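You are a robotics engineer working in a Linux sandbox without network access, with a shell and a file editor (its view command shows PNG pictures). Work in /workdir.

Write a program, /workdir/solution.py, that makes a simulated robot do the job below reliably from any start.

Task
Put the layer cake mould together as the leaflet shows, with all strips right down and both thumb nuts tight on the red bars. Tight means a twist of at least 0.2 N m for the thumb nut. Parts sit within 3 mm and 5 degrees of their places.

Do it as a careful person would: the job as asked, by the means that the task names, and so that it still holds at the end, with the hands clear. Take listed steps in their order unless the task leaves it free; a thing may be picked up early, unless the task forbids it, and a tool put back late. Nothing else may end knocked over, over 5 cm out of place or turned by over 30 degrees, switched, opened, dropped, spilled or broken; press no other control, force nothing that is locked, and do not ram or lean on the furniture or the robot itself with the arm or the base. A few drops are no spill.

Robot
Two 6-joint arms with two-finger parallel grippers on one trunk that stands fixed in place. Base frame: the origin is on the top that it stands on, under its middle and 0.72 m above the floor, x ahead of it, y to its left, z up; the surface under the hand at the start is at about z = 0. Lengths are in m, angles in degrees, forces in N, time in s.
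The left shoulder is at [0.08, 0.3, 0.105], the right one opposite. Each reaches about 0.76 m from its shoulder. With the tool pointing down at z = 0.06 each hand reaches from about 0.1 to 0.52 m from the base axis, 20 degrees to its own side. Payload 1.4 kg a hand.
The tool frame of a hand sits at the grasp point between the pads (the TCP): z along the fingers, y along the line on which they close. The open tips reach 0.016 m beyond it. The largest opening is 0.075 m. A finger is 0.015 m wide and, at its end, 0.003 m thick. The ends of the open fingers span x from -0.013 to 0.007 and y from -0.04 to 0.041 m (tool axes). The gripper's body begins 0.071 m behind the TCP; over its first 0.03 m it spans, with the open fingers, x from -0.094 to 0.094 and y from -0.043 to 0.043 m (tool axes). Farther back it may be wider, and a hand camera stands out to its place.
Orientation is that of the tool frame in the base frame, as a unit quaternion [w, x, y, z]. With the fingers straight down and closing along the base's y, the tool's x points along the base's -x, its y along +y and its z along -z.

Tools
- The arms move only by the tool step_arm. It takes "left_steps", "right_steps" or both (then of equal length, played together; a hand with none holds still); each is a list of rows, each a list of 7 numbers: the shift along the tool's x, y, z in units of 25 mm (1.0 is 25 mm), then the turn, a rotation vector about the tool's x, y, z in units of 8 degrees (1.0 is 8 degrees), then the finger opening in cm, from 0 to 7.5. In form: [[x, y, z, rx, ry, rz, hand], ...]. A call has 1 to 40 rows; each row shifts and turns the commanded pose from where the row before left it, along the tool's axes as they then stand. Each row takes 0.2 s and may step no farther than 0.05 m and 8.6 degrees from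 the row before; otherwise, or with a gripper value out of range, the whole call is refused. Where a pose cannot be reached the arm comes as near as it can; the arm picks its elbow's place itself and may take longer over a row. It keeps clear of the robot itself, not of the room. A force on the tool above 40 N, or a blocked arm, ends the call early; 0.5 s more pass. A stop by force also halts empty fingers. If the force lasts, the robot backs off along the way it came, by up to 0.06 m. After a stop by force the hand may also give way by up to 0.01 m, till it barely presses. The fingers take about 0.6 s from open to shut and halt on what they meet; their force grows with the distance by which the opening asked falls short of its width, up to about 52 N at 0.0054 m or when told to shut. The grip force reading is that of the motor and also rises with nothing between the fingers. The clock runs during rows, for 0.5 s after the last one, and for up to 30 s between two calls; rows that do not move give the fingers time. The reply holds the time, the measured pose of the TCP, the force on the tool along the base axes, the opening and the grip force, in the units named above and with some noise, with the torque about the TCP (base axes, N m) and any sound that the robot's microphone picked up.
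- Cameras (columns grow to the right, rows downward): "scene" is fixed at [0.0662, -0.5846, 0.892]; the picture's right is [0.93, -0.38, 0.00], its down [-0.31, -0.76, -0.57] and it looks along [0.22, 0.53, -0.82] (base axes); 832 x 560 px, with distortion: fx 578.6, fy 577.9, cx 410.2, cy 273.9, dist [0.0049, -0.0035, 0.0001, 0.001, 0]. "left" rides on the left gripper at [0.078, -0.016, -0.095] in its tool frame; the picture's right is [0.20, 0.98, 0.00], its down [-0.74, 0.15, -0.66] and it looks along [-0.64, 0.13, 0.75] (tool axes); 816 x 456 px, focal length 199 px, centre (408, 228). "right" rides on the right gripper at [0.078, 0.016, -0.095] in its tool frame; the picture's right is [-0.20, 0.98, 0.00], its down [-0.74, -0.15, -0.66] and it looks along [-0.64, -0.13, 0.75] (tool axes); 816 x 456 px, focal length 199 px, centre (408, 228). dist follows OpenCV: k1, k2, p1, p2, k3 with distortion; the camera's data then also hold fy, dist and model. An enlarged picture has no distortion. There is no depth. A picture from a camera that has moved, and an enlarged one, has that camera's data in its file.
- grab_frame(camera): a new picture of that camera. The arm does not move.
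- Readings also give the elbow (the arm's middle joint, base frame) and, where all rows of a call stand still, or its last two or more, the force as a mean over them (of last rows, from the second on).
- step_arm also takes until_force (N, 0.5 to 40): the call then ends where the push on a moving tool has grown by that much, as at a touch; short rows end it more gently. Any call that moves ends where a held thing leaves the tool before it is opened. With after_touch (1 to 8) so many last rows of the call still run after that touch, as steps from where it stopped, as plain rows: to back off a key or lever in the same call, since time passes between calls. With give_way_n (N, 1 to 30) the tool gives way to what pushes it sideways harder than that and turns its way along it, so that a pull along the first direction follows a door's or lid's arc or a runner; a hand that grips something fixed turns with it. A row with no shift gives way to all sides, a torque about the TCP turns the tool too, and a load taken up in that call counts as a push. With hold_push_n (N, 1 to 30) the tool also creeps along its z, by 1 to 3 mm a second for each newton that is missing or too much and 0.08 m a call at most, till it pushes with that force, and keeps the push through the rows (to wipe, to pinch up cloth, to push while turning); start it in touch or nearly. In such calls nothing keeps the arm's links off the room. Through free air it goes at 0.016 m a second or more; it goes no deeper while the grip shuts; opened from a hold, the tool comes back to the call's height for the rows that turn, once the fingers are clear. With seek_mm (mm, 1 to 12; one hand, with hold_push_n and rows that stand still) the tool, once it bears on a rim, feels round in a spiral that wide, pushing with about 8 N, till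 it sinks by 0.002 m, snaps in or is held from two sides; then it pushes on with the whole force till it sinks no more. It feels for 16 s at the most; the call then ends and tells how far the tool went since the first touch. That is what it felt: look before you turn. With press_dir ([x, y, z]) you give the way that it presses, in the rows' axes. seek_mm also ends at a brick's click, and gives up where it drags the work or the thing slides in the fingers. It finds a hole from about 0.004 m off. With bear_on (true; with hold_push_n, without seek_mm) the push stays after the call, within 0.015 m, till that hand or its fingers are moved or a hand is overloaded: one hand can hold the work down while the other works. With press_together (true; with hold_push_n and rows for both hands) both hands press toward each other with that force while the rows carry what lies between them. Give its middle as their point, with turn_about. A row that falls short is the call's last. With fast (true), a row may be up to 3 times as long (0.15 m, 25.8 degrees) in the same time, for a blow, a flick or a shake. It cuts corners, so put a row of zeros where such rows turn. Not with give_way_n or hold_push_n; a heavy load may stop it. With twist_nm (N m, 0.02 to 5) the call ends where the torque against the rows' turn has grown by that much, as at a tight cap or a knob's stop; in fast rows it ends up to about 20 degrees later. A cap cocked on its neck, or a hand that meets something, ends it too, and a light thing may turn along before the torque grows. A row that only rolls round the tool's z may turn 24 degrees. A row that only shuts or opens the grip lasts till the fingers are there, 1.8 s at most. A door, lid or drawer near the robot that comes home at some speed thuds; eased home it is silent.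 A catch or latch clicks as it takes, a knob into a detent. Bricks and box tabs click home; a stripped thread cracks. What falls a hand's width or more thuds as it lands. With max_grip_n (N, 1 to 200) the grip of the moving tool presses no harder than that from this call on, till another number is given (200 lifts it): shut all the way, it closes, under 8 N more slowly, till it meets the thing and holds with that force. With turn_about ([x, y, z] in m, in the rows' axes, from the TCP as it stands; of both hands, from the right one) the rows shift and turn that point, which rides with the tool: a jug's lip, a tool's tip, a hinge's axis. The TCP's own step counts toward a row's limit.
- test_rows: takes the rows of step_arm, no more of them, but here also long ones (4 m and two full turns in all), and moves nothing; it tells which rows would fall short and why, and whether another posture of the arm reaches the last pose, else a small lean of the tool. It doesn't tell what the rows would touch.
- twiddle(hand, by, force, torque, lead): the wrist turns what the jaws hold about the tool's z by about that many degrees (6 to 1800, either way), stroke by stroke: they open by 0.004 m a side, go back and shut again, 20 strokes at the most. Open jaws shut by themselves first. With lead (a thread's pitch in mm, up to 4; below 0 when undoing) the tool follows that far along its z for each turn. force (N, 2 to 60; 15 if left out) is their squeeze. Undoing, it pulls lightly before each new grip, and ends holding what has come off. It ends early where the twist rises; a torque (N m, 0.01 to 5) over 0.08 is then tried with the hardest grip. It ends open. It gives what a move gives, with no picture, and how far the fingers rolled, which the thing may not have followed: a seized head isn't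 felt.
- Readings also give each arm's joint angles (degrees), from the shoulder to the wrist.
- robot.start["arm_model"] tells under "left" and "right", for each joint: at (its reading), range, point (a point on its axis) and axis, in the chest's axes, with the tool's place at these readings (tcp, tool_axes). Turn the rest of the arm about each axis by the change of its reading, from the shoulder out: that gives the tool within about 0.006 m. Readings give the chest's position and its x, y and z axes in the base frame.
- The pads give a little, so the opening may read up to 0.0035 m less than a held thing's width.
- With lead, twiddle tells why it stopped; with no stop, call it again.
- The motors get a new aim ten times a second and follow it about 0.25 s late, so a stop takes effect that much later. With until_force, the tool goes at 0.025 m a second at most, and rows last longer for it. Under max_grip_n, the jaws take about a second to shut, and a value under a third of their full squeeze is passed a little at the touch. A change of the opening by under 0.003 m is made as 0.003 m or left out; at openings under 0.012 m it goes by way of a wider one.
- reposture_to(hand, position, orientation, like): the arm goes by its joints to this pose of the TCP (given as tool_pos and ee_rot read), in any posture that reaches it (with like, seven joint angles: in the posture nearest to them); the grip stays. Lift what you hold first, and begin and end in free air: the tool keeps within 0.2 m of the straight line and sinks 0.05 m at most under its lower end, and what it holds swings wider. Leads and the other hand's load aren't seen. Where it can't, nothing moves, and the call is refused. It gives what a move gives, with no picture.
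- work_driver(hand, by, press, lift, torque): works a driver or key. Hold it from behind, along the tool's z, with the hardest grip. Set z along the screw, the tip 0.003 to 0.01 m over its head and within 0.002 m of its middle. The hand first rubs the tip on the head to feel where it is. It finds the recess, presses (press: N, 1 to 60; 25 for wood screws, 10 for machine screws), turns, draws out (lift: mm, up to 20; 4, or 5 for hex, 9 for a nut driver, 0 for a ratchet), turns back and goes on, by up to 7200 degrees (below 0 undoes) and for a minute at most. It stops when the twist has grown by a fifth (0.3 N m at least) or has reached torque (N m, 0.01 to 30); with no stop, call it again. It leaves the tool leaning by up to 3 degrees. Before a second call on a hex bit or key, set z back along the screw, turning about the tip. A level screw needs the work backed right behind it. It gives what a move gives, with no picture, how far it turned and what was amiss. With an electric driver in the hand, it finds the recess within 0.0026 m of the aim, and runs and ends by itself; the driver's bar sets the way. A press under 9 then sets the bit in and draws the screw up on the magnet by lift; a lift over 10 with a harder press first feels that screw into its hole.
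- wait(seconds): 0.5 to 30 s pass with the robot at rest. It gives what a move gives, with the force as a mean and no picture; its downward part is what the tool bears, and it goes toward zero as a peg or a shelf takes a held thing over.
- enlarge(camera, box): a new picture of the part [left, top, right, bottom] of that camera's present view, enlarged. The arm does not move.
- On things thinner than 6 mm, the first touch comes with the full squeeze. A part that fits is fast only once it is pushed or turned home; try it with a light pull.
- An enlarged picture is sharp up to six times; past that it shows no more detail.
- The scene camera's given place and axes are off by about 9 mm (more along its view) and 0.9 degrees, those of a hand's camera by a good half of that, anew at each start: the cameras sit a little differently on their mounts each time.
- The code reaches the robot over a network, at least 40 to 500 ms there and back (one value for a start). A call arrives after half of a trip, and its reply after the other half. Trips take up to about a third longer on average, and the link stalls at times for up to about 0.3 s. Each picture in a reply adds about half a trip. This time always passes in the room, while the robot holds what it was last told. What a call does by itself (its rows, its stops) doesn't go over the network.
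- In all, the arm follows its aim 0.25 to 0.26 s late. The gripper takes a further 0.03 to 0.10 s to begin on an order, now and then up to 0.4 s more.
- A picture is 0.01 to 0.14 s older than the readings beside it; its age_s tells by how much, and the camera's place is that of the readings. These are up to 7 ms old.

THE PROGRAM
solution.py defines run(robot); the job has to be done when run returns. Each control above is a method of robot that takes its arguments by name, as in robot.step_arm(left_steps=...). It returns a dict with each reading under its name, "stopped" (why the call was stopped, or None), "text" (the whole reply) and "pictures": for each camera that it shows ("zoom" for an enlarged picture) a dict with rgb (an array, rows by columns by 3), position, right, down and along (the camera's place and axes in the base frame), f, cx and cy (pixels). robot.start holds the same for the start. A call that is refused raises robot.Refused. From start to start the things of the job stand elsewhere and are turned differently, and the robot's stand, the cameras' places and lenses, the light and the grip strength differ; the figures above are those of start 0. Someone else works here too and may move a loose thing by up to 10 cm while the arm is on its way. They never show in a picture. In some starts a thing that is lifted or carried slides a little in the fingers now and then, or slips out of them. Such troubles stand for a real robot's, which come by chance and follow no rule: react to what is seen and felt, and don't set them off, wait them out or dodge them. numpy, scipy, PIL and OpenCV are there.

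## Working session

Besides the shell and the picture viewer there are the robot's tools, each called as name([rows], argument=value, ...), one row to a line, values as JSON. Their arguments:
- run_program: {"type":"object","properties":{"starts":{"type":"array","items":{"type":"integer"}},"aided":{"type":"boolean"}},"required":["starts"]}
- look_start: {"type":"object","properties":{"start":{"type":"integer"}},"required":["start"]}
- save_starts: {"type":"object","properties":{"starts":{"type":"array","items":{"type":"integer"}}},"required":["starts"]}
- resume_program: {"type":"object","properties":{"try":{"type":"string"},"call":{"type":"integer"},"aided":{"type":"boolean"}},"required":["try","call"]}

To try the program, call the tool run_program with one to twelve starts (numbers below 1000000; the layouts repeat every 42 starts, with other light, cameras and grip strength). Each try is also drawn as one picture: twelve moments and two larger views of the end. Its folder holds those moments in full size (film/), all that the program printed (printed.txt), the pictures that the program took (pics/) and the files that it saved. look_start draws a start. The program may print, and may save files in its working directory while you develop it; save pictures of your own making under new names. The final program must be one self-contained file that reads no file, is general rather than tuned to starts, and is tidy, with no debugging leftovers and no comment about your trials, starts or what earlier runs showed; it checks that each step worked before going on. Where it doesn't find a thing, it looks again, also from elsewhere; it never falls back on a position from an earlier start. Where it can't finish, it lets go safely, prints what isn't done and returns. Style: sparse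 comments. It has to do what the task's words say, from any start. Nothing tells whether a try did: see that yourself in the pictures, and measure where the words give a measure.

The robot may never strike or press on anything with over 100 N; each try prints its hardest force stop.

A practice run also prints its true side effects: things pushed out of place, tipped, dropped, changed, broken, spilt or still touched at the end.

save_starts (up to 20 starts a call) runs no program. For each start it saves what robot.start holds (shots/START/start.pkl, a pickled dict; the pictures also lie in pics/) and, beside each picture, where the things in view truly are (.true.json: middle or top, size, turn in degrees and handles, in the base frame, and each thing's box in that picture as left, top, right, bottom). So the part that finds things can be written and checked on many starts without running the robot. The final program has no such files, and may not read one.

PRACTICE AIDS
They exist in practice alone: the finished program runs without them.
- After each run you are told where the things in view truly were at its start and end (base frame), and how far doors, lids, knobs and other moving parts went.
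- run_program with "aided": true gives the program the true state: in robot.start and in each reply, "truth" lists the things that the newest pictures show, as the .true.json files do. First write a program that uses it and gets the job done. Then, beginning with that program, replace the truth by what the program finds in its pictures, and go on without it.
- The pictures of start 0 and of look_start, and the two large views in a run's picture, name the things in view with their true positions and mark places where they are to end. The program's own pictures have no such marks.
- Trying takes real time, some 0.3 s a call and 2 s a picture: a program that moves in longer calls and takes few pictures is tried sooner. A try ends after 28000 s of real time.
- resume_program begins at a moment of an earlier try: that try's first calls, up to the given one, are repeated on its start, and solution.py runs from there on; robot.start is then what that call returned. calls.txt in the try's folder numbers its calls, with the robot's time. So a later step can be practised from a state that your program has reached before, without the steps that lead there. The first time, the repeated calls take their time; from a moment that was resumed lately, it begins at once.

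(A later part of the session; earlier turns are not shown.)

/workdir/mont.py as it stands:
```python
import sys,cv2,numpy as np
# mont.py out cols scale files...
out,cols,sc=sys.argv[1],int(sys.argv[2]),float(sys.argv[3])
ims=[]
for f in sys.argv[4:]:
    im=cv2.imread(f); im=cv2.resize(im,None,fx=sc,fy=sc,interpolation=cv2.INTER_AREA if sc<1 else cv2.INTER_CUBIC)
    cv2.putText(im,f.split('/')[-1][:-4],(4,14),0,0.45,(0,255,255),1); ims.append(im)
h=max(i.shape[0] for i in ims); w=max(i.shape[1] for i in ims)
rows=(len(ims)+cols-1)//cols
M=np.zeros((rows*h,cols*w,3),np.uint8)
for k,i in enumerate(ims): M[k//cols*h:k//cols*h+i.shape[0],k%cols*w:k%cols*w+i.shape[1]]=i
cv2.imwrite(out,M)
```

```bash
cd /workdir/runs; grep -E "plan|seen|released|PRINT|NOT" 032_start14/log.txt | cut -c1-200 | sed -n 1,34p
```

```text
[  12   15.5]   CONFIRM-NOT left cross strip holder blur 24.9 sup 0.42 chi 15 moved [-0. -0.  0. -0.  0.  0.] c0.44/144 c0.43/194 c0.47/194 c0.06/20
[  12   15.5]   CONFIRM-NOT left clamp bar blur 22.9 sup 0.36 chi 6 moved [ 0.  0. -0.  0.  0. -0.] c0.36/88
[  12   15.5]   CONFIRM-NOT left clamp bar blur 21.3 sup 0.17 chi 1 moved [ 0.  0.  0. -0.  0. -0.] c0.17/238
[  21   31.6]   CONFIRM-NOT left cross strip holder blur 4.5 sup 0.38 chi 7 moved [0. 0. 0. 0. 0. 0.] c0.45/159 c0.41/194 c0.37/194 c0.29/194
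[  21   31.6]   CONFIRM-NOT left cross strip holder blur 4.0 sup 0.38 chi 7 moved [ 0.  0.  0.  0.  0. -0.] c0.45/159 c0.41/194 c0.37/194 c0.28/194
[  37   54.9] plan long strip 2.54 right lean 25 [-33.95   0.    42.57] to base plate [  0.  -67.5   9. ]
[  55   89.9] seen long strip off [-0.57  0.14  0.03  0.19  0.09  0.01] F [ 1.3  2.3 10.3] gap 4.0 truth [0.391, -0.134, 0.031] 174.0 0 [0.009, 0.053]
[  59   94.9] released long strip off [-0.55 -0.16  0.21 -0.16  0.19 -0.09] F [ 1.1  1.2 -2.5] gap 20.0 truth [0.391, -0.134, 0.031] 174.0 0 [0.009, 0.053]
[  59   94.9] plan long strip 1.98 left lean 20 [32.92  0.   43.04] to base plate [  0.  -22.5   9. ]
[  84  139.1] seen long strip off [-0.21  0.07  0.54  0.36  0.2  -0.06] F [ 2.1 -3.2  5.7] gap 4.0 truth [0.397, -0.089, 0.031] -7.0 1 [0.009, 0.054]
[  88  143.9] released long strip off [ 0.04 -0.04  1.6  -0.36  0.32 -0.05] F [-4.3  5.9 -3.5] gap 20.0 truth [0.397, -0.089, 0.031] -6.0 0 [0.009, 0.053]
[  88  143.9] plan long strip 1.17 left lean 10 [30.75  0.   43.72] to base plate [ 0.  22.5  9. ]
[ 108  178.9] seen long strip off [0.26 0.11 1.66 0.34 0.21 0.06] F [ 2.8 -3.3  5.6] gap 4.2 truth [0.402, -0.044, 0.031] -7.0 1 [0.009, 0.053]
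[ 112  183.9] released long strip off [ 0.65  0.47  1.19  0.13 -0.48  0.11] F [-5.1  5.5 -2.9] gap 20.0 truth [0.402, -0.045, 0.031] -7.0 0 [0.009, 0.053]
[ 112  183.9] plan long strip 0.81 left lean 5 [29.63  0.   43.91] to base plate [ 0.  67.5  9. ]
[ 131  214.8] seen long strip off [ 0.48 -0.14  1.48  0.81  0.25  0.25] F [ 1.1 -1.3  4.7] gap 4.2 truth [0.407, 0.001, 0.031] -6.0 1 [0.009, 0.054]
[ 135  219.7] released long strip off [ 0.98 -0.17  0.39  0.02 -0.48  0.25] F [-4.6  2.8 -1.7] gap 20.0 truth [0.406, 0.001, 0.031] -6.0 0 [0.009, 0.053]
[ 139  224.8]   CONFIRM-NOT scene thumb nut blur 0.4 sup 0.00 chi 0 moved [ 0.  0.  0.  0.  0. -0.] t0.00/109
[ 139  224.8]   CONFIRM-NOT scene thumb nut blur 0.5 sup 0.00 chi 0 moved [-0. -0. -0. -0.  0.  0.] t0.00/110
[ 139  224.8] plan cross strip 1.79 right lean 20 [-49.92   0.    41.04] to base plate [56.  0. 13.]
[ 153  248.3]   CONFIRM-NOT right cross strip blur 1.9 sup 0.45 chi 2 moved [ 0. -0. -0.  0.  0.  0.] c0.45/85
[ 157  258.5] seen cross strip off [ 0.29 -1.04 22.07 -1.16 -1.36  0.05] F [ 0.7 -0.3  8.4] gap 3.5 truth [0.457, -0.072, 0.053] 83.0 2 [0.033, 0.072]
[ 170  284.0] seen cross strip off [-5.47  1.26  6.85 -0.44  0.74 -0.45] F [ 0.7 -1.8  5.7] gap 3.7 truth [0.454, -0.077, 0.048] 82.0 9 [0.016, 0.08]
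[ 182  308.4]   CONFIRM-NOT right base plate blur 1.3 sup 0.49 chi 4 moved [ 0. -0.  0. -0. -0. -0.] b0.70/318 l0.56/155 l0.66/215 l0.42/155 l0.08/232
[ 182  308.4]   CONFIRM-NOT right base plate blur 14.5 sup 0.48 chi 4 moved [ 0. -0.  0. -0. -0. -0.] b0.70/317 l0.56/155 l0.65/215 l0.42/155 l0.08/232
[ 182  308.4] PRINT Once more, as the base plate is not where it was
[ 186  315.0]   CONFIRM-NOT scene thumb nut blur 0.3 sup 0.00 chi 0 moved [ 0.  0.  0. -0. -0. -0.] t0.00/109
[ 186  315.0]   CONFIRM-NOT scene thumb nut blur 0.4 sup 0.00 chi 0 moved [ 0.  0.  0. -0. -0. -0.] t0.00/110
[ 192  323.2] plan cross strip 7.49 right lean 11 [-47.9   -0.19  55.95] to base plate [-56.   0.  13.]
[ 195  328.9]   CONFIRM-NOT right base plate blur 1.0 sup 0.36 chi 1 moved [ 0.  0.  0.  0. -0.  0.] b0.55/512 l0.22/237 l0.72/241 l0.06/222 l0.06/250
[ 195  328.9]   CONFIRM-NOT right base plate blur 11.2 sup 0.37 chi 1 moved [ 0.  0.  0.  0. -0.  0.] b0.55/507 l0.22/237 l0.73/241 l0.06/222 l0.06/250
[ 195  328.9] PRINT Once more, as the base plate is not where it was
[ 198  333.6]   CONFIRM-NOT scene thumb nut blur 0.3 sup 0.00 chi 0 moved [ 0.  0.  0.  0.  0. -0.] t0.00/109
[ 198  333.6]   CONFIRM-NOT scene thumb nut blur 0.3 sup 0.00 chi 0 moved [ 0.  0.  0. -0. -0.  0.] t0.00/110
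```

```bash
cd /workdir/runs; awk -F'[][]' '$2+0>=139 && $2+0<=182' 032_start14/log.txt | grep -v "swing\|scene" | cut -c1-200
```

```text
[ 139  224.8] SNAPSHOT install
[ 139  224.8] plan cross strip 1.79 right lean 20 [-49.92   0.    41.04] to base plate [56.  0. 13.]
[ 141  232.4]   follow right miss [-0.01 -0.12  0.21 -0.24  0.   -0.18] [-0.11  0.02 -0.45  0.15  0.01  0.12] F [-2.4 -0.5 -1.5] gap 20.0
[ 142  232.4]   confirm right cross strip holder blur 1.2 sup 0.75 chi 4 moved [ 0.91  0.41 -0.05 -0.   -0.01  0.09] c0.80/131 c0.75/188 c0.80/131 c0.60/150
[ 143  235.3]   follow right miss [ 0.15 -0.08 -0.23 -0.07  0.17  0.28] [ 0.39 -1.78  1.24  0.39  0.18 -0.26] F [ 0.  -0.7  2.8] gap 20.0
[ 144  235.3]   confirm right cross strip holder blur 0.8 sup 0.79 chi 2 moved [-0.06  0.18  0.   -0.02 -0.02  0.1 ] c0.85/105 c0.76/139 c0.80/93 c0.73/121
[ 144  235.3]   settle right [ 0.04 -1.91  1.37  0.36  0.24 -0.12]
[ 145  237.6]   follow right miss [ 0.02 -0.19 -0.13 -0.13  0.11 -0.18] [ 0.7  -1.28  1.08  0.42  0.13  0.05] F [ 1.5 -1.3  2.1] gap 20.0
[ 146  238.9]   grip right 0 gap 4.2 52.7
[ 147  240.6]   follow right miss [ 0.29  0.36  0.07  0.08 -0.    0.08] [-1.66  0.81 -1.13 -0.39 -0.02  0.36] F [-0.6 -0.1 -2.3] gap 3.7
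[ 148  242.3]   follow right miss [-0.37  0.46 -0.36  0.2   0.06 -0.16] [ 1.6  -0.46 -0.62 -0.41  0.07 -0.09] F [-0.5  1.6 -3.9] gap 3.7
[ 150  245.4]   follow right miss [ 0.02 -0.41  0.46 -0.27 -0.01 -0.11] [ 0.21 -0.55  0.93 -0.16  0.11  0.2 ] F [-5.7 -2.2 -4. ] gap 3.5
[ 151  245.4]   confirm right cross strip blur 2.6 sup 0.51 chi 5 moved [-1.14  0.93 -0.15  0.78  0.4   0.56] c0.51/84
[ 151  245.4]   confirm right base plate blur 1.6 sup 0.70 chi 19 moved [-0.82  0.57 -0.    0.02 -0.01 -0.  ] b0.80/370 l0.68/211 l0.68/245 l0.67/207 l0.66/255
[ 151  245.4]   held [ -32.57   -1.04  -53.94   32.04   -1.51 -176.65]
[ 152  248.3]   follow right miss [-0.03  0.2   0.17 -0.2  -0.04  0.18] [-0.85  0.03 -2.06  0.15 -0.05 -0.27] F [4.3 0.3 1.8] gap 3.5
[ 152  248.3]   settle right [ 0.39  0.39  2.25 -0.24 -0.09  0.2 ]
[ 153  248.3]   CONFIRM-NOT right cross strip blur 1.9 sup 0.45 chi 2 moved [ 0. -0. -0.  0.  0.  0.] c0.45/85
[ 153  248.3] REFIT cross strip True [ -29.5     0.65   62.02   -1.03 -162.89   -0.78]
[ 153  248.3]   confirm right base plate blur 1.1 sup 0.67 chi 4 moved [-0.03  0.24 -0.    0.01  0.    0.05] b0.76/345 l0.64/178 l0.62/229 l0.66/161 l0.65/231
[ 153  248.3]   held [ -29.5    -0.64  -62.02   26.7     0.84 -177.28]
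[ 154  253.4]   follow right miss [ 0.14  0.45 -0.03  0.02  0.28  0.33] [-0.83 -0.4  -3.13  0.25 -0.46 -0.31] F [-6.3 -3.9 -0.7] gap 3.5
[ 154  253.4] lowered cross strip off [ 0.34 -0.48 25.33 -0.34 -0.49  0.22] F [-6.3 -3.9 -0.7] gap 3.5
[ 155  255.9]   follow right miss [ 0.12  1.04  1.18 -1.45  0.11  0.22] [ -2.98   0.38 -12.58   0.62  -0.49  -0.32] F [ 4.9  1.2 10.7] gap 3.5
[ 155  255.9] lowered cross strip off [-0.41 -0.25 22.61 -0.69 -0.49  0.12] F [ 4.9  1.2 10.7] gap 3.5
[ 156  258.5]   follow right miss [ 0.08  1.43  1.15 -1.47 -0.01  0.02] [ -3.75   0.54 -15.15   0.94  -0.56  -0.24] F [ 0.7 -0.3  8.4] gap 3.5
[ 156  258.5] lowered cross strip off [-0.39 -0.52 22.63 -0.98 -0.55 -0.05] F [ 0.7 -0.3  8.4] gap 3.5
[ 157  258.5]   confirm right cross strip blur 2.6 sup 0.78 chi 2 moved [ 1.06 -0.15 -0.87 -0.14 -0.68  0.01] c0.78/101
[ 157  258.5]   confirm right base plate blur 1.3 sup 0.67 chi 8 moved [-0.01  0.35  0.   -0.    0.   -0.05] b0.65/325 l0.72/166 l0.64/224 l0.71/158 l0.62/231
[ 157  258.5]   held [ -30.25   -0.5   -63.17   25.62    1.05 -177.41]
[ 157  258.5] seen cross strip off [ 0.29 -1.04 22.07 -1.16 -1.36  0.05] F [ 0.7 -0.3  8.4] gap 3.5 truth [0.457, -0.072, 0.053] 83.0 2 [0.033, 0.072]
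[ 158  261.9]   follow right miss [ 0.17  0.21 -0.73  0.25  0.06  0.16] [ 2.15  0.58  1.14 -0.21  0.08  0.07] F [-6.4 -2.8 -2.7] gap 3.5
[ 160  266.9]   settle right [-0.49  1.01 -1.61  0.3   0.17  0.04]
[ 161  266.9]   confirm right cross strip blur 2.3 sup 0.82 chi 1 moved [ 0.9  -0.05  0.06 -0.1  -0.58  0.06] c0.82/114
[ 161  266.9]   confirm right base plate blur 1.2 sup 0.71 chi 5 moved [ 0.53 -0.35  0.    0.01  0.    0.01] b0.75/371 l0.71/179 l0.75/220 l0.57/163 l0.71/225
[ 161  266.9]   held [ -31.13   -0.45  -63.38   24.74    1.2  -177.46]
[ 163  272.7]   settle right [-0.46  1.15  0.47  0.29  0.04  0.02]
[ 164  272.7]   confirm right cross strip blur 1.9 sup 0.81 chi 0 moved [ 0.59 -0.04  0.01 -0.05 -0.32  0.04] c0.81/115
[ 164  272.7]   confirm right base plate blur 1.1 sup 0.71 chi 3 moved [ 0.33 -0.31  0.    0.    0.   -0.06] b0.76/378 l0.66/182 l0.73/222 l0.62/165 l0.72/226
[ 164  272.7]   held [ -31.7    -0.42  -63.54   24.25    1.27 -177.48]
[ 165  275.7]   follow right miss [ 0.01 -0.05 -0.22  0.08  0.23 -0.08] [ 0.14  0.78  1.37 -0.28 -0.09  0.14] F [10.6  3.   2.4] gap 3.5
[ 165  275.7] lowered cross strip off [ 0.13  0.85 27.2   0.31 -0.1  -0.07] F [10.6  3.   2.4] gap 3.5
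[ 166  278.0]   follow right miss [-0.05  0.92  0.28 -0.45 -0.05 -0.05] [-2.17  0.66 -7.65  0.63 -0.34 -0.18] F [2.9 0.5 3.5] gap 3.5
[ 166  278.0] lowered cross strip off [ 0.27 -0.13 19.42 -0.66 -0.33 -0.  ] F [2.9 0.5 3.5] gap 3.5
[ 167  280.4]   follow right miss [ 0.05  1.11 -0.16 -0.8  -0.64  0.07] [ 1.61  1.87 -8.07  0.48  0.46 -0.06] F [-1.9 -1.8  4.1] gap 3.7
[ 167  280.4] lowered cross strip off [-4.15  1.29 10.39 -0.48  0.47 -0.06] F [-1.9 -1.8  4.1] gap 3.7
[ 168  282.1]   follow right miss [ 0.13  1.17  0.35 -1.59 -0.77  0.08] [  2.21   2.37 -10.95   0.39   0.68   0.06] F [ 2.7 -1.4  6.4] gap 3.7
[ 168  282.1] lowered cross strip off [-5.67  1.82  7.42 -0.35  0.68 -0.15] F [ 2.7 -1.4  6.4] gap 3.7
[ 169  284.0]   follow right miss [ 0.15  1.17  0.28 -1.55 -0.77  0.08] [  2.5    2.38 -10.72   0.37   0.7    0.08] F [ 0.7 -1.8  5.7] gap 3.7
[ 169  284.0] lowered cross strip off [-5.9   1.85  7.1  -0.33  0.7  -0.16] F [ 0.7 -1.8  5.7] gap 3.7
[ 170  284.0]   confirm right cross strip blur 1.9 sup 0.55 chi 4 moved [ 1.34  0.05  0.08 -0.03  0.06 -0.06] c0.55/80
[ 170  284.0]   confirm right base plate blur 1.4 sup 0.50 chi 10 moved [-0.55  0.49  0.01  0.    0.    0.2 ] b0.70/304 l0.57/146 l0.53/201 l0.47/150 l0.24/220
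[ 170  284.0]   held [ -33.01   -0.48  -63.84   24.36    1.34 -177.53]
[ 170  284.0] seen cross strip off [-5.47  1.26  6.85 -0.44  0.74 -0.45] F [ 0.7 -1.8  5.7] gap 3.7 truth [0.454, -0.077, 0.048] 82.0 9 [0.016, 0.08]
[ 171  287.5]   follow right miss [-0.21  0.09 -0.13 -0.04 -0.2   0.07] [-0.53  1.01  0.05 -0.01  0.21 -0.25] F [-7.5 -2.  -3.6] gap 3.7
[ 173  292.6]   settle right [-0.99 -0.53 -0.26 -0.04 -0.02 -0.04]
[ 174  292.6]   confirm right cross strip blur 2.0 sup 0.64 chi 2 moved [ 1.23 -0.05 -0.23  0.06 -0.67 -0.06] c0.64/113
[ 174  292.6]   confirm right base plate blur 1.2 sup 0.71 chi 10 moved [ 0.64 -0.66  0.    0.    0.   -0.23] b0.74/376 l0.62/181 l0.71/225 l0.68/165 l0.75/233
[ 174  292.6]   held [ -34.13   -0.43  -64.39   23.34    1.25 -177.73]
[ 176  298.5]   settle right [-0.03 -0.58  0.27 -0.17 -0.05 -0.11]
[ 177  298.5]   confirm right cross strip blur 2.1 sup 0.68 chi 2 moved [ 1.16 -0.07 -0.06  0.12 -0.87 -0.03] c0.68/113
[ 177  298.5]   confirm right base plate blur 1.0 sup 0.68 chi 3 moved [0.07 0.3  0.   0.   0.   0.07] b0.73/380 l0.64/183 l0.63/230 l0.65/165 l0.72/232
[ 177  298.5]   held [ -35.23   -0.37  -64.74   22.01    1.06 -177.94]
[ 178  301.3]   follow right miss [ 0.07  0.2  -0.11 -0.06  0.13  0.05] [ 0.19  0.43 -1.03 -0.03 -0.13  0.01] F [2.1 1.  1.2] gap 3.7
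[ 178  301.3] lowered cross strip off [-0.38  0.29 29.22  0.02 -0.15 -0.01] F [2.1 1.  1.2] gap 3.7
[ 179  303.5]   follow right miss [ 0.03  0.62  0.89 -1.24  0.04 -0.03] [-1.25  1.45 -8.41  0.22 -0.18 -0.01] F [5.8 2.4 4.7] gap 3.7
[ 179  303.5] lowered cross strip off [-0.69  1.04 21.86 -0.22 -0.19 -0.05] F [5.8 2.4 4.7] gap 3.7
[ 180  305.9]   follow right miss [-0.17  1.13  1.07 -1.71 -1.15 -0.42] [ -0.23   1.55 -13.38   0.98   0.71   0.16] F [3.2 0.8 8.7] gap 3.7
[ 180  305.9] lowered cross strip off [-3.72  0.19 18.29 -0.91  0.72 -0.39] F [3.2 0.8 8.7] gap 3.7
[ 181  308.4]   follow right miss [ 0.14  1.28  1.44 -2.3  -1.35 -0.21] [  1.92   0.63 -16.73   1.11   0.91   0.26] F [0.1 0.7 8.8] gap 3.7
[ 181  308.4] lowered cross strip off [-6.82 -0.92 17.26 -1.    0.92 -0.51] F [0.1 0.7 8.8] gap 3.7
[ 182  308.4]   confirm right cross strip blur 1.8 sup 0.71 chi 10 moved [ 0.86 -0.01  0.69  0.39 -2.98 -0.05] c0.71/101
[ 182  308.4]   CONFIRM-NOT right base plate blur 1.3 sup 0.49 chi 4 moved [ 0. -0.  0. -0. -0. -0.] b0.70/318 l0.56/155 l0.66/215 l0.42/155 l0.08/232
[ 182  308.4]   CONFIRM-NOT right base plate blur 14.5 sup 0.48 chi 4 moved [ 0. -0.  0. -0. -0. -0.] b0.70/317 l0.56/155 l0.65/215 l0.42/155 l0.08/232
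[ 182  308.4] PRINT Once more, as the base plate is not where it was
[ 182  308.4] SNAPSHOT recover
```

View /workdir/runs/032_start14/film.png

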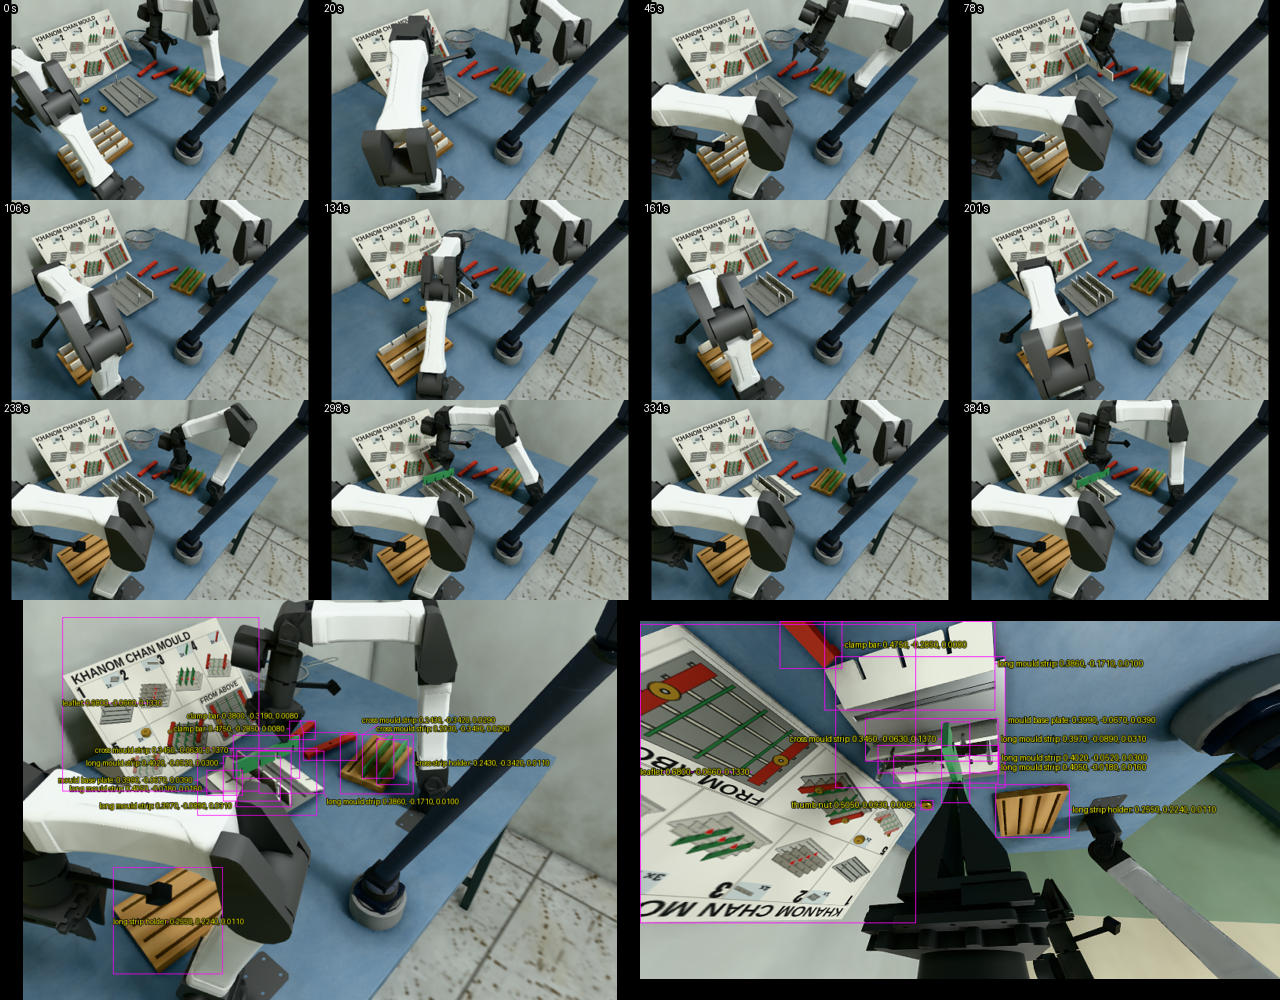

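```bash
cd /workdir/runs; grep -E "plan|seen|released|lowered|PRINT|NOT|held" 032_start17/log.txt | awk -F'[][]' '$2+0>=135 && $2+0<=182' | cut -c1-180 | head -40; echo; grep -E "plan|seen|released|PRINT|NOT|held" 032_start1/log.txt | awk -F'[][]' '$2+0>=255 && $2+0<=310' | cut -c1-180 | head -24
```

```text
[ 146  207.0]   held [ 13.94   0.12 -42.09   0.28   0.51  -0.08]
[ 148  212.0]   held [ 13.92   0.13 -42.19   0.31   0.56  -0.1 ]
[ 149  214.4] lowered long strip off [-1.25  0.58 -1.8  -0.16 -0.02 -0.22] F [ 0.9 -1.4  2.9] gap 4.2
[ 150  216.0] lowered long strip off [-0.27 -0.48 -2.19 -0.35  0.1   0.06] F [ 4.  -5.3  8.2] gap 4.2
[ 151  216.0]   held [ 13.94   0.12 -42.16   0.28   0.54  -0.08]
[ 151  216.0] seen long strip off [-0.51 -0.01 -1.7  -0.38  0.06  0.03] F [ 4.  -5.3  8.2] gap 4.2 truth [0.335, 0.031, 0.031] 96.0 1 [0.009, 0.053]
[ 155  220.7] released long strip off [-0.48 -0.36 -1.63 -0.31  0.15 -0.05] F [-1.3  2.  -2.3] gap 20.2 truth [0.335, 0.031, 0.031] 96.0 0 [0.009, 0.053]
[ 165  234.2] plan cross strip 1.14 right lean 10 [-47.75   0.    41.72] to base plate [-56.   0.  13.]
[ 170  243.5]   CONFIRM-NOT right cross strip holder blur 2.1 sup 0.13 chi 6 moved [ 0.  0. -0. -0.  0.  0.] c0.05/191 c0.16/194 c0.03/194 c0.07/133
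[ 180  258.6]   CONFIRM-NOT right base plate blur 2.0 sup 0.15 chi 41 moved [ 0. -0.  0.  0. -0. -0.] b0.11/496 l0.08/232 l0.14/251 l0.16/223 l0.30/187
[ 180  258.6]   CONFIRM-NOT right base plate blur 11.8 sup 0.27 chi 26 moved [ 0. -0.  0.  0. -0. -0.] b0.26/474 l0.26/245 l0.40/249 l0.17/203 l0.16/165
[ 180  258.6] PRINT Once more, as the base plate is not where it was

[ 257  364.0]   held [ 10.13   0.19 -18.56   0.95  -0.53  -0.14]
[ 257  364.0] seen clamp bar off [ 0.54  0.01  0.45  0.38 -0.42  0.06] F [1.2 3.4 9.4] gap 21.0 truth [0.222, -0.124, 0.055] 83.0 1 [0.047, 0.063]
[ 261  368.7] released clamp bar off [ 0.47  0.15  0.58  0.68 -0.52  0.04] F [-0.9 -0.8 -2.7] gap 37.9 truth [0.222, -0.124, 0.055] 83.0 0 [0.047, 0.063]
[ 261  368.7] plan thumb nut 4.74 left lean 30 [-6.   -3.47 18.01] to base plate [-88.   0.  63.]
[ 278  397.6]   held [  5.81  -0.32 -18.9  -39.29 -10.57 145.56]
[ 282  404.7]   held [  5.82  -0.39 -18.81 -38.27 -10.88 145.85]
[ 285  409.2]   held [  5.61  -0.3  -18.98 -37.58 -11.16 146.04]
[ 285  409.2] seen thumb nut off [-0.72  1.98 12.81  0.29 -1.1   0.18] F [ 2.8 -2.4  6.1] gap 27.2 truth [0.225, -0.121, 0.085] -32.0 1 [0.077, 0.093]
[ 289  416.3]   held [  5.49  -0.31 -19.03 -37.68 -11.29 146.01]
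[ 292  420.4]   held [  5.35  -0.3  -19.18 -37.62 -11.4  146.03]
[ 292  420.4] seen thumb nut off [ 0.3  -0.65 12.76  0.57 -0.32  0.09] F [ 3.  -3.4  6.9] gap 27.2 truth [0.222, -0.12, 0.085] -32.0 1 [0.077, 0.093]
[ 294  422.6]   held [  5.27  -0.28 -19.32 -37.31 -11.6  146.13]
[ 297  427.4]   held [  5.15  -0.25 -19.47 -37.18 -11.68 146.17]
[ 297  427.4] seen thumb nut off [-0.36  0.27 12.59  0.41 -0.18  0.01] F [ 2.4 -3.3  7.6] gap 27.2 truth [0.223, -0.12, 0.085] -32.0 2 [0.077, 0.094]
[ 300  432.1]   held [  5.08  -0.22 -19.57 -37.11 -11.69 146.2 ]
[ 303  436.2]   held [  4.95  -0.19 -19.64 -37.04 -11.76 146.22]
[ 303  436.2] seen thumb nut off [ 0.06 -0.24 12.54  0.55 -0.36  0.1 ] F [ 0.7 -1.5  4.4] gap 27.2 truth [0.222, -0.119, 0.085] -32.0 2 [0.077, 0.094]
[ 306  440.9]   held [  4.95  -0.22 -19.69 -36.82 -11.88 146.3 ]
[ 309  445.1]   held [  4.84  -0.16 -19.8  -36.99 -11.87 146.25]
[ 309  445.1] seen thumb nut off [ 0.09 -0.78 12.45  0.26 -0.15 -0.16] F [ 3.7 -3.1  7.3] gap 27.2 truth [0.222, -0.119, 0.085] -32.0 2 [0.077, 0.094]
```

```bash
cd /workdir/runs; awk -F'[][]' '$2+0>=155 && $2+0<=182' 032_start17/log.txt | grep -v "swing\|follow" | cut -c1-190 | head -40; grep -E "plan|seen|PRINT" 032_start17/log.txt | cut -c1-150 | head -14; ls 032_start17/o017* 032_start17/o018*
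```

```text
[ 155  220.7]   confirm left base plate blur 4.5 sup 0.70 chi 7 moved [-0.1   0.1   0.   -0.    0.   -0.01] b0.48/248 l0.73/164 l0.78/186 l0.72/193 l0.77/148
[ 155  220.7] released long strip off [-0.48 -0.36 -1.63 -0.31  0.15 -0.05] F [-1.3  2.  -2.3] gap 20.2 truth [0.335, 0.031, 0.031] 96.0 0 [0.009, 0.053]
[ 159  225.3]   confirm scene base plate blur 0.5 sup 0.64 chi 7 moved [-0.63  0.51 -0.   -0.01 -0.   -0.02] b0.47/561 l0.62/274 l0.58/256 l0.69/253 l0.85/274
[ 159  225.3]   confirm scene long strip holder blur 0.5 sup 0.87 chi 1 moved [-0.18 -0.19  0.01  0.01  0.01  0.01] l0.87/219
[ 159  225.3]   confirm scene thumb nut blur 0.1 sup 0.79 chi 0 moved [-0.07  0.07  0.    0.    0.    0.  ] t0.79/109
[ 159  225.3]   confirm scene thumb nut blur 0.2 sup 0.82 chi 0 moved [-0.14  0.13 -0.    0.   -0.    0.04] t0.82/112
[ 162  229.8]   confirm left base plate blur 0.9 sup 0.72 chi 6 moved [-0.06 -0.08 -0.01 -0.   -0.   -0.02] b0.58/595 l0.76/260 l0.75/257 l0.79/264 l0.73/272
[ 162  229.8]   confirm left clamp bar blur 0.4 sup 0.77 chi 2 moved [ 0.13  0.07 -0.03  0.   -0.01  0.02] c0.77/238
[ 162  229.8]   confirm left thumb nut blur 0.4 sup 0.76 chi 5 moved [ 0.1   0.37 -0.09  0.   -0.    0.  ] t0.76/109
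[ 162  229.8]   confirm left thumb nut blur 0.4 sup 0.81 chi 2 moved [ 0.66  0.15 -0.06 -0.   -0.   -0.  ] t0.81/109
[ 162  229.8]   confirm left cross strip holder blur 5.8 sup 0.75 chi 16 moved [-4.52 -4.06 -0.01  0.02 -0.05  2.28] c0.77/145 c0.71/196 c0.72/194 c0.77/194
[ 165  234.2]   confirm left base plate blur 0.9 sup 0.70 chi 3 moved [ 0.03  0.02 -0.02 -0.   -0.01 -0.01] b0.68/606 l0.69/255 l0.64/255 l0.67/239 l0.74/255
[ 165  234.2]   confirm left long strip holder blur 0.3 sup 0.77 chi 5 moved [ 0.07 -0.41  0.    0.01  0.01  0.07] l0.77/155
[ 165  234.2] SNAPSHOT install
[ 165  234.2] plan cross strip 1.14 right lean 10 [-47.75   0.    41.72] to base plate [-56.   0.  13.]
[ 170  243.5]   CONFIRM-NOT right cross strip holder blur 2.1 sup 0.13 chi 6 moved [ 0.  0. -0. -0.  0.  0.] c0.05/191 c0.16/194 c0.03/194 c0.07/133
[ 170  243.5]   confirm right cross strip holder blur 9.2 sup 0.64 chi 86 moved [-3.3  12.44 -0.29  0.05  0.06  0.9 ] c0.61/126 c0.70/152 c0.64/175 c0.61/165
[ 172  246.9]   confirm right cross strip holder blur 1.2 sup 0.70 chi 51 moved [ 4.04 -1.66 -0.04  0.05  0.02 -0.05] c0.81/132 c0.63/194 c0.63/125 c0.74/194
[ 173  249.8]   settle right [-0.48  0.44  0.03  0.02 -0.03 -0.04]
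[ 175  252.8]   grip right 0 gap 4.2 58.0
[ 180  258.6]   confirm right cross strip blur 2.1 sup 0.67 chi 5 moved [ 0.89 -0.13 -0.39 -0.13 -0.42 -0.33] c0.67/82
[ 180  258.6]   CONFIRM-NOT right base plate blur 2.0 sup 0.15 chi 41 moved [ 0. -0.  0.  0. -0. -0.] b0.11/496 l0.08/232 l0.14/251 l0.16/223 l0.30/187
[ 180  258.6]   CONFIRM-NOT right base plate blur 11.8 sup 0.27 chi 26 moved [ 0. -0.  0.  0. -0. -0.] b0.26/474 l0.26/245 l0.40/249 l0.17/203 l0.16/165
[ 180  258.6] PRINT Once more, as the base plate is not where it was
[ 180  258.6] SNAPSHOT recover
[  37   45.8] plan long strip 0.46 left lean 5 [14.37 -0.   43.91] to base plate [ 0.  67.5  9. ]
[  56   78.8] seen long strip off [-0.2  -0.43 -1.33  0.19  0.13  0.03] F [ 2.9 -2.9  5.8] gap 4.2 truth [0.38, 0.035, 0.031] -84.0 0 [0.009, 0.054]
[  60   83.3] plan long strip 0.36 left lean 0 [-15.5   0.   44. ] to base plate [  0.  -22.5   9. ]
[  78  110.7] seen long strip off [-0.6   0.19 -1.74 -0.42 -0.06 -0.04] F [ 0.8 -5.1  7. ] gap 4.2 truth [0.29, 0.026, 0.031] 96.0 1 [0.009, 0.053]
[  82  115.1] plan long strip 0.35 left lean 0 [-15.5   0.   44. ] to base plate [  0.  -67.5   9. ]
[ 104  149.0] seen long strip off [-0.45 -0.16 -1.27 -0.24  0.42  0.06] F [ 1.9 -3.   5.5] gap 4.2 truth [0.246, 0.022, 0.032] 96.0 0 [0.009, 0.054]
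[ 108  153.6] plan long strip 0.35 left lean 0 [-15.5   0.   44. ] to base plate [ 0.  22.5  9. ]
[ 129  186.5] seen long strip off [-0.43 -0.37 -1.63 -0.46 -0.04 -0.14] F [ 4.3 -6.3  8.4] gap 4.2 truth [0.335, 0.031, 0.031] 95.0 1 [0.009, 0.053]
[ 133  191.1] plan long strip 0.36 left lean 0 [-15.5   0.   44. ] to base plate [ 0.  22.5  9. ]
[ 151  216.0] seen long strip off [-0.51 -0.01 -1.7  -0.38  0.06  0.03] F [ 4.  -5.3  8.2] gap 4.2 truth [0.335, 0.031, 0.031] 96.0 1 [0.009, 0.053]
[ 165  234.2] plan cross strip 1.14 right lean 10 [-47.75   0.    41.72] to base plate [-56.   0.  13.]
[ 180  258.6] PRINT Once more, as the base plate is not where it was
[ 189  270.2] plan cross strip 0.36 right lean 10 [-49.35  -0.18  39.07] to base plate [-56.   0.  13.]
[ 194  278.0] PRINT Once more, as the base plate is not where it was
032_start17/o0170_crossstri.jpg
032_start17/o0172_crossstri.jpg
032_start17/o0180_baseplate.jpg
032_start17/o0183_longstrip.jpg
032_start17/o0183_thumbnut.jpg
032_start17/o0186_clampbar.jpg
032_start17/o0186_crossstri.jpg
032_start17/o0186_thumbnut.jpg
032_start17/o0189_baseplate.jpg
032_start17/o0189_clampbar.jpg
032_start17/o0189_crossstri.jpg
032_start17/o0189_thumbnut.jpg
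```

```bash
cd /workdir/runs; grep -E "seen thumb" 032_start1/log.txt | cut -c1-160 | sed -n '7,35p' | awk 'NR%2==0'; grep "seen clamp" 032_start1/log.txt | cut -c1-170; ls 032_start1/pics | grep png | sed -n '74,80p'
```

```text
[ 332  476.4] seen thumb nut off [-0.21 -0.49 12.39  0.02 -0.61  0.03] F [ 0.9 -3.7  6.5] gap 27.2 truth [0.222, -0.119, 0.085] -32.0 1 [0.077, 0.093]
[ 344  493.0] seen thumb nut off [-0.26 -0.44 12.28  0.11 -0.5  -0.14] F [ 1.5 -0.8  5.9] gap 27.2 truth [0.223, -0.119, 0.085] -32.0 2 [0.076, 0.094]
[ 356  511.2] seen thumb nut off [ 0.71  0.46 12.12  0.39 -0.27  0.12] F [-0.7  0.7  4.2] gap 27.2 truth [0.223, -0.12, 0.085] -32.0 2 [0.076, 0.094]
[ 367  526.5] seen thumb nut off [-1.66 -0.84 12.19  0.49  0.02  0.11] F [ 1.8 -0.5  3.3] gap 27.2 truth [0.223, -0.117, 0.085] -32.0 2 [0.076, 0.094]
[ 389  559.6] seen thumb nut off [ 0.43  0.14 12.05  0.39 -0.39 -0.02] F [ 2.1 -2.7  6. ] gap 27.2 truth [0.223, -0.119, 0.085] -32.0 2 [0.076, 0.094]
[ 402  580.0] seen thumb nut off [-1.36 -0.08 12.19  0.51 -0.47 -0.  ] F [ 1.6 -3.2  4.3] gap 27.2 truth [0.224, -0.118, 0.085] -31.0 2 [0.076, 0.094]
[ 412  592.8] seen thumb nut off [ 0.44  1.4  11.96  0.32 -0.33  0.14] F [ 2.3 -1.8  4.6] gap 27.2 truth [0.224, -0.12, 0.085] -31.0 2 [0.076, 0.094]
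[ 431  619.7] seen thumb nut off [ 3.29  2.48  5.16  0.63 -0.63 -0.06] F [ 0.1 -0.8  5.8] gap 27.2 truth [0.223, -0.123, 0.078] -31.0 0 [0.07, 0.086]
[ 444  640.1] seen thumb nut off [-1.97  0.25 12.01  0.03 -0.11 -0.07] F [ 2.2 -4.   7.9] gap 27.2 truth [0.224, -0.117, 0.085] -32.0 0 [0.077, 0.093]
[ 460  665.6] seen thumb nut off [ 1.46 -0.92 12.06  0.27 -0.13  0.03] F [-0.3 -0.9  4. ] gap 27.2 truth [0.221, -0.119, 0.085] -31.0 1 [0.077, 0.093]
[ 474  688.0] seen thumb nut off [-1.77 -0.46 12.12  0.7  -0.13  0.14] F [-1.2  3.6  2.5] gap 27.2 truth [0.223, -0.117, 0.085] -31.0 1 [0.077, 0.093]
[ 493  715.8] seen thumb nut off [ 0.51 -1.49 12.17  0.34 -0.38  0.08] F [-2.3  4.   1.8] gap 27.2 truth [0.221, -0.118, 0.085] -31.0 1 [0.077, 0.093]
[ 506  735.8] seen thumb nut off [-1.82  0.17 12.15  0.13 -0.08  0.11] F [ 2.2 -2.3  6. ] gap 27.2 truth [0.224, -0.117, 0.085] -31.0 1 [0.077, 0.093]
[ 522  761.3] seen thumb nut off [ 2.59  1.87  5.48  0.48 -0.61 -0.15] F [ 0.3 -1.3  4.5] gap 27.2 truth [0.222, -0.12, 0.078] -32.0 0 [0.07, 0.086]
[ 233  331.0] seen clamp bar off [-0.01 -0.02 -0.52 -0.43  0.29  0.05] F [1.  1.9 6.4] gap 21.0 truth [0.397, -0.147, 0.055] 82.0 1 [0.047, 0.063]
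[ 257  364.0] seen clamp bar off [ 0.54  0.01  0.45  0.38 -0.42  0.06] F [1.2 3.4 9.4] gap 21.0 truth [0.222, -0.124, 0.055] 83.0 1 [0.047, 0.063]
322_left.png
325_left.png
329_left.png
332_left.png
334_left.png
338_left.png
341_left.png
```

```bash
cd /workdir/runs; awk -F'[][]' '$2+0<=37' 032_start17/log.txt | grep -v "swing\|follow" | cut -c1-190 | tail -42; grep -E "released" 032_start17/log.txt | cut -c1-100
```

```text
[  28   34.1]   confirm right thumb nut blur 0.2 sup 0.72 chi 1 moved [ 0.13  0.24 -0.04 -0.   -0.   -0.02] t0.72/109
[  31   38.2]   confirm right base plate blur 2.7 sup 0.79 chi 12 moved [ 0.04 -4.15  0.02  0.   -0.01 -0.31] b0.79/970
[  31   38.2]   confirm right long strip holder blur 0.3 sup 0.68 chi 14 moved [ 0.47 -0.56 -0.02 -0.   -0.   -0.08] l0.70/136 l0.61/114 l0.77/226 l0.64/226 l0.57/226
[  31   38.2]   confirm right thumb nut blur 0.2 sup 0.74 chi 0 moved [-0.04  0.02  0.   -0.    0.    0.  ] t0.74/109
[  31   38.2]   confirm right thumb nut blur 0.4 sup 0.75 chi 1 moved [ 0.15 -0.18  0.03  0.   -0.    3.18] t0.75/109
[  34   42.2]   confirm right clamp bar blur 7.3 sup 0.76 chi 13 moved [-4.09 -0.48 -0.03  0.01  0.06 -0.22] c0.76/218
[  37   45.8]   confirm right base plate blur 1.3 sup 0.50 chi 121 moved [-3.45  3.38 -0.07 -0.04  0.02  0.4 ] b0.50/980
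[  37   45.8]   confirm right long strip holder blur 0.6 sup 0.56 chi 121 moved [ 0.2   0.08 -0.02  0.04  0.02 -0.03] l0.80/70 l0.28/36 l0.42/159 l0.52/238 l0.62/244
[  37   45.8]   CONFIRM-NOT right clamp bar blur 0.7 sup 0.12 chi 48 moved [-0.  0.  0. -0.  0.  0.] c0.12/238
[  37   45.8]   CONFIRM-NOT right clamp bar blur 0.5 sup 0.10 chi 2 moved [ 0.  0. -0. -0.  0. -0.] c0.10/238
[  37   45.8]   confirm right thumb nut blur 0.2 sup 0.85 chi 0 moved [ 0.05 -0.   -0.01 -0.   -0.    0.  ] t0.85/109
[  37   45.8]   confirm right thumb nut blur 0.2 sup 0.58 chi 3 moved [-0.97 -1.33  0.03 -0.    0.   -0.46] t0.58/110
[  37   45.8] at base plate [309.16  27.42  -0.03] yaw -84.2 truth ([0.313, 0.028, 0.039], -84.0)
[  37   45.8] at long strip holder [233.14 358.46  -0.02] yaw -77.3 truth ([0.239, 0.359, 0.011], -78.0)
[  37   45.8] UNKNOWN cross strip holder
[  37   45.8] at clamp bar [ 383.28 -254.18    0.1 ] yaw 85.6 truth ([0.386, -0.256, 0.008], -95.0)
[  37   45.8] UNKNOWN clamp bar
[  37   45.8] at thumb nut [364.9  231.63  -0.08] yaw -25.0 truth ([0.37, 0.232, 0.008], -84.0)
[  37   45.8] at thumb nut [525.22 276.8    0.02] yaw 41.7 truth ([0.53, 0.276, 0.008], -128.0)
[  37   45.8] at leaflet [579.01  58.05  -0.  ] yaw 3.4 truth None
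[  37   45.8] left offsets [-0.32  0.03 -0.17  0.53  0.38  4.27  0.    0.15 -0.02  0.98 -0.    0.  ] base [-3.61 -0.51 -1.95 -0.01 -0.38 -0.  ] mount [-6.68  4.81 12.08  0.02  0.2  -0.41]
[  37   45.8] right offsets [ 1.91  3.44  3.51  1.23  3.82  5.63  0.   -2.54  0.46  0.06 -0.    0.  ] base [ 0.41  4.95  6.62  3.31  0.5  -0.  ] mount [-6.7  -3.9  11.46 -0.23 -1.23 -0.63]
[  37   45.8] SNAPSHOT install
[  37   45.8] plan long strip 0.46 left lean 5 [14.37 -0.   43.91] to base plate [ 0.  67.5  9. ]
  File "/workdir/dev/harness.py", line 116, in start
    try: body(tap)
         ~~~~^^^^^
  File "solution.py", line 5, in body
    Job(robot).assemble()
    ~~~~~~~~~~~~~~~~~~~^^
  File "/workdir/dev/core.py", line 1455, in assemble
    self.stage(parts)
    ~~~~~~~~~~^^^^^^^
  File "/workdir/dev/core.py", line 1467, in stage
    self.install(part, place)
    ~~~~~~~~~~~~^^^^^^^^^^^^^
  File "/workdir/dev/harness.py", line 64, in g
    r=f(self,*a,**k)
  File "/workdir/dev/core.py", line 1408, in install
    raise Trouble(f"a {part.shape.name} is not in its place")
core.Trouble: a cross strip is not in its place

[  60   83.3] released long strip off [ 0.38 -0.4  -1.55 -0.02  0.18 -0.09] F [-5.5  6.2 -3.4] gap 2
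[  82  115.1] released long strip off [-0.55  0.11 -1.56 -0.18 -0.02 -0.18] F [ 1.  -1.9 -1.8] gap 2
[ 108  153.6] released long strip off [-0.53 -0.22 -1.72 -0.13  0.29 -0.11] F [-0.4  0.2 -1.6] gap 2
[ 133  191.1] released long strip off [-0.02 -1.12 -1.42 -0.95 -0.47 -0.22] F [-1.5  1.8 -2.9] gap 2
[ 155  220.7] released long strip off [-0.48 -0.36 -1.63 -0.31  0.15 -0.05] F [-1.3  2.  -2.3] gap 2
```

```bash
cd /workdir/runs; awk -F'[][]' '/^\[/ && $2+0<=30' 032_start17/log.txt | grep -v "swing\|follow" | cut -c1-170 | grep -v "confirm left" | head -30; ls 032_start17/o00[23]* | tr '\n' ' '; python /workdir/mont.py /tmp/m.jpg 2 0.6 032_start17/o0028_baseplate.jpg 032_start17/o0034_clampbar.jpg 032_start17/o0037_baseplate.jpg 032_start17/o0007_baseplate.jpg
```

```text
[   7    7.3]   confirm scene base plate blur 12.9 sup 0.66 chi 6 moved [-1.85 10.   -0.01  0.01  0.02  0.9 ] b0.66/896
[   7    7.3]   confirm scene thumb nut blur 5.9 sup 0.80 chi 1 moved [-0.58 -0.69 -0.01  0.    0.   -0.02] t0.80/109
[   7    7.3]   confirm scene thumb nut blur 5.2 sup 0.83 chi 0 moved [-1.68 -0.14 -0.    0.   -0.    0.06] t0.83/111
[   9    7.3] fingers left True [-6.61  4.84 12.04  0.16  0.16 -0.31]
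[  23   26.4] fingers right True [-6.58 -4.71 11.71  0.13 -0.24 -0.2 ]
[  28   34.1]   confirm right base plate blur 31.9 sup 0.71 chi 2 moved [ 0.05  0.27  0.    0.   -0.    0.06] b0.71/984
[  28   34.1]   confirm right long strip holder blur 0.5 sup 0.73 chi 21 moved [-0.02 -0.31  0.02 -0.01  0.02  0.02] l0.69/172 l0.78/224 l0.74/224 l0.65/224 l0.72/225
[  28   34.1]   confirm right clamp bar blur 1.0 sup 0.86 chi 5 moved [-0.1   0.76  0.03 -0.01 -0.03 -0.1 ] c0.86/219
[  28   34.1]   confirm right clamp bar blur 0.6 sup 0.86 chi 1 moved [ 0.12  0.25 -0.   -0.   -0.01 -0.05] c0.86/219
[  28   34.1]   confirm right thumb nut blur 0.2 sup 0.70 chi 1 moved [-0.04  0.29 -0.08 -0.    0.    0.02] t0.70/105
[  28   34.1]   confirm right thumb nut blur 0.2 sup 0.72 chi 1 moved [ 0.13  0.24 -0.04 -0.   -0.   -0.02] t0.72/109
032_start17/o0021_baseplate.jpg 032_start17/o0021_longstrip.jpg 032_start17/o0028_baseplate.jpg 032_start17/o0028_clampbar.jpg 032_start17/o0028_longstrip.jpg 032_start17/o0028_thumbnut.jpg 032_start17/o0031_baseplate.jpg 032_start17/o0031_longstrip.jpg 032_start17/o0031_thumbnut.jpg 032_start17/o0034_clampbar.jpg 032_start17/o0037_baseplate.jpg 032_start17/o0037_clampbar.jpg 032_start17/o0037_longstrip.jpg 032_start17/o0037_thumbnut.jpg 
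```

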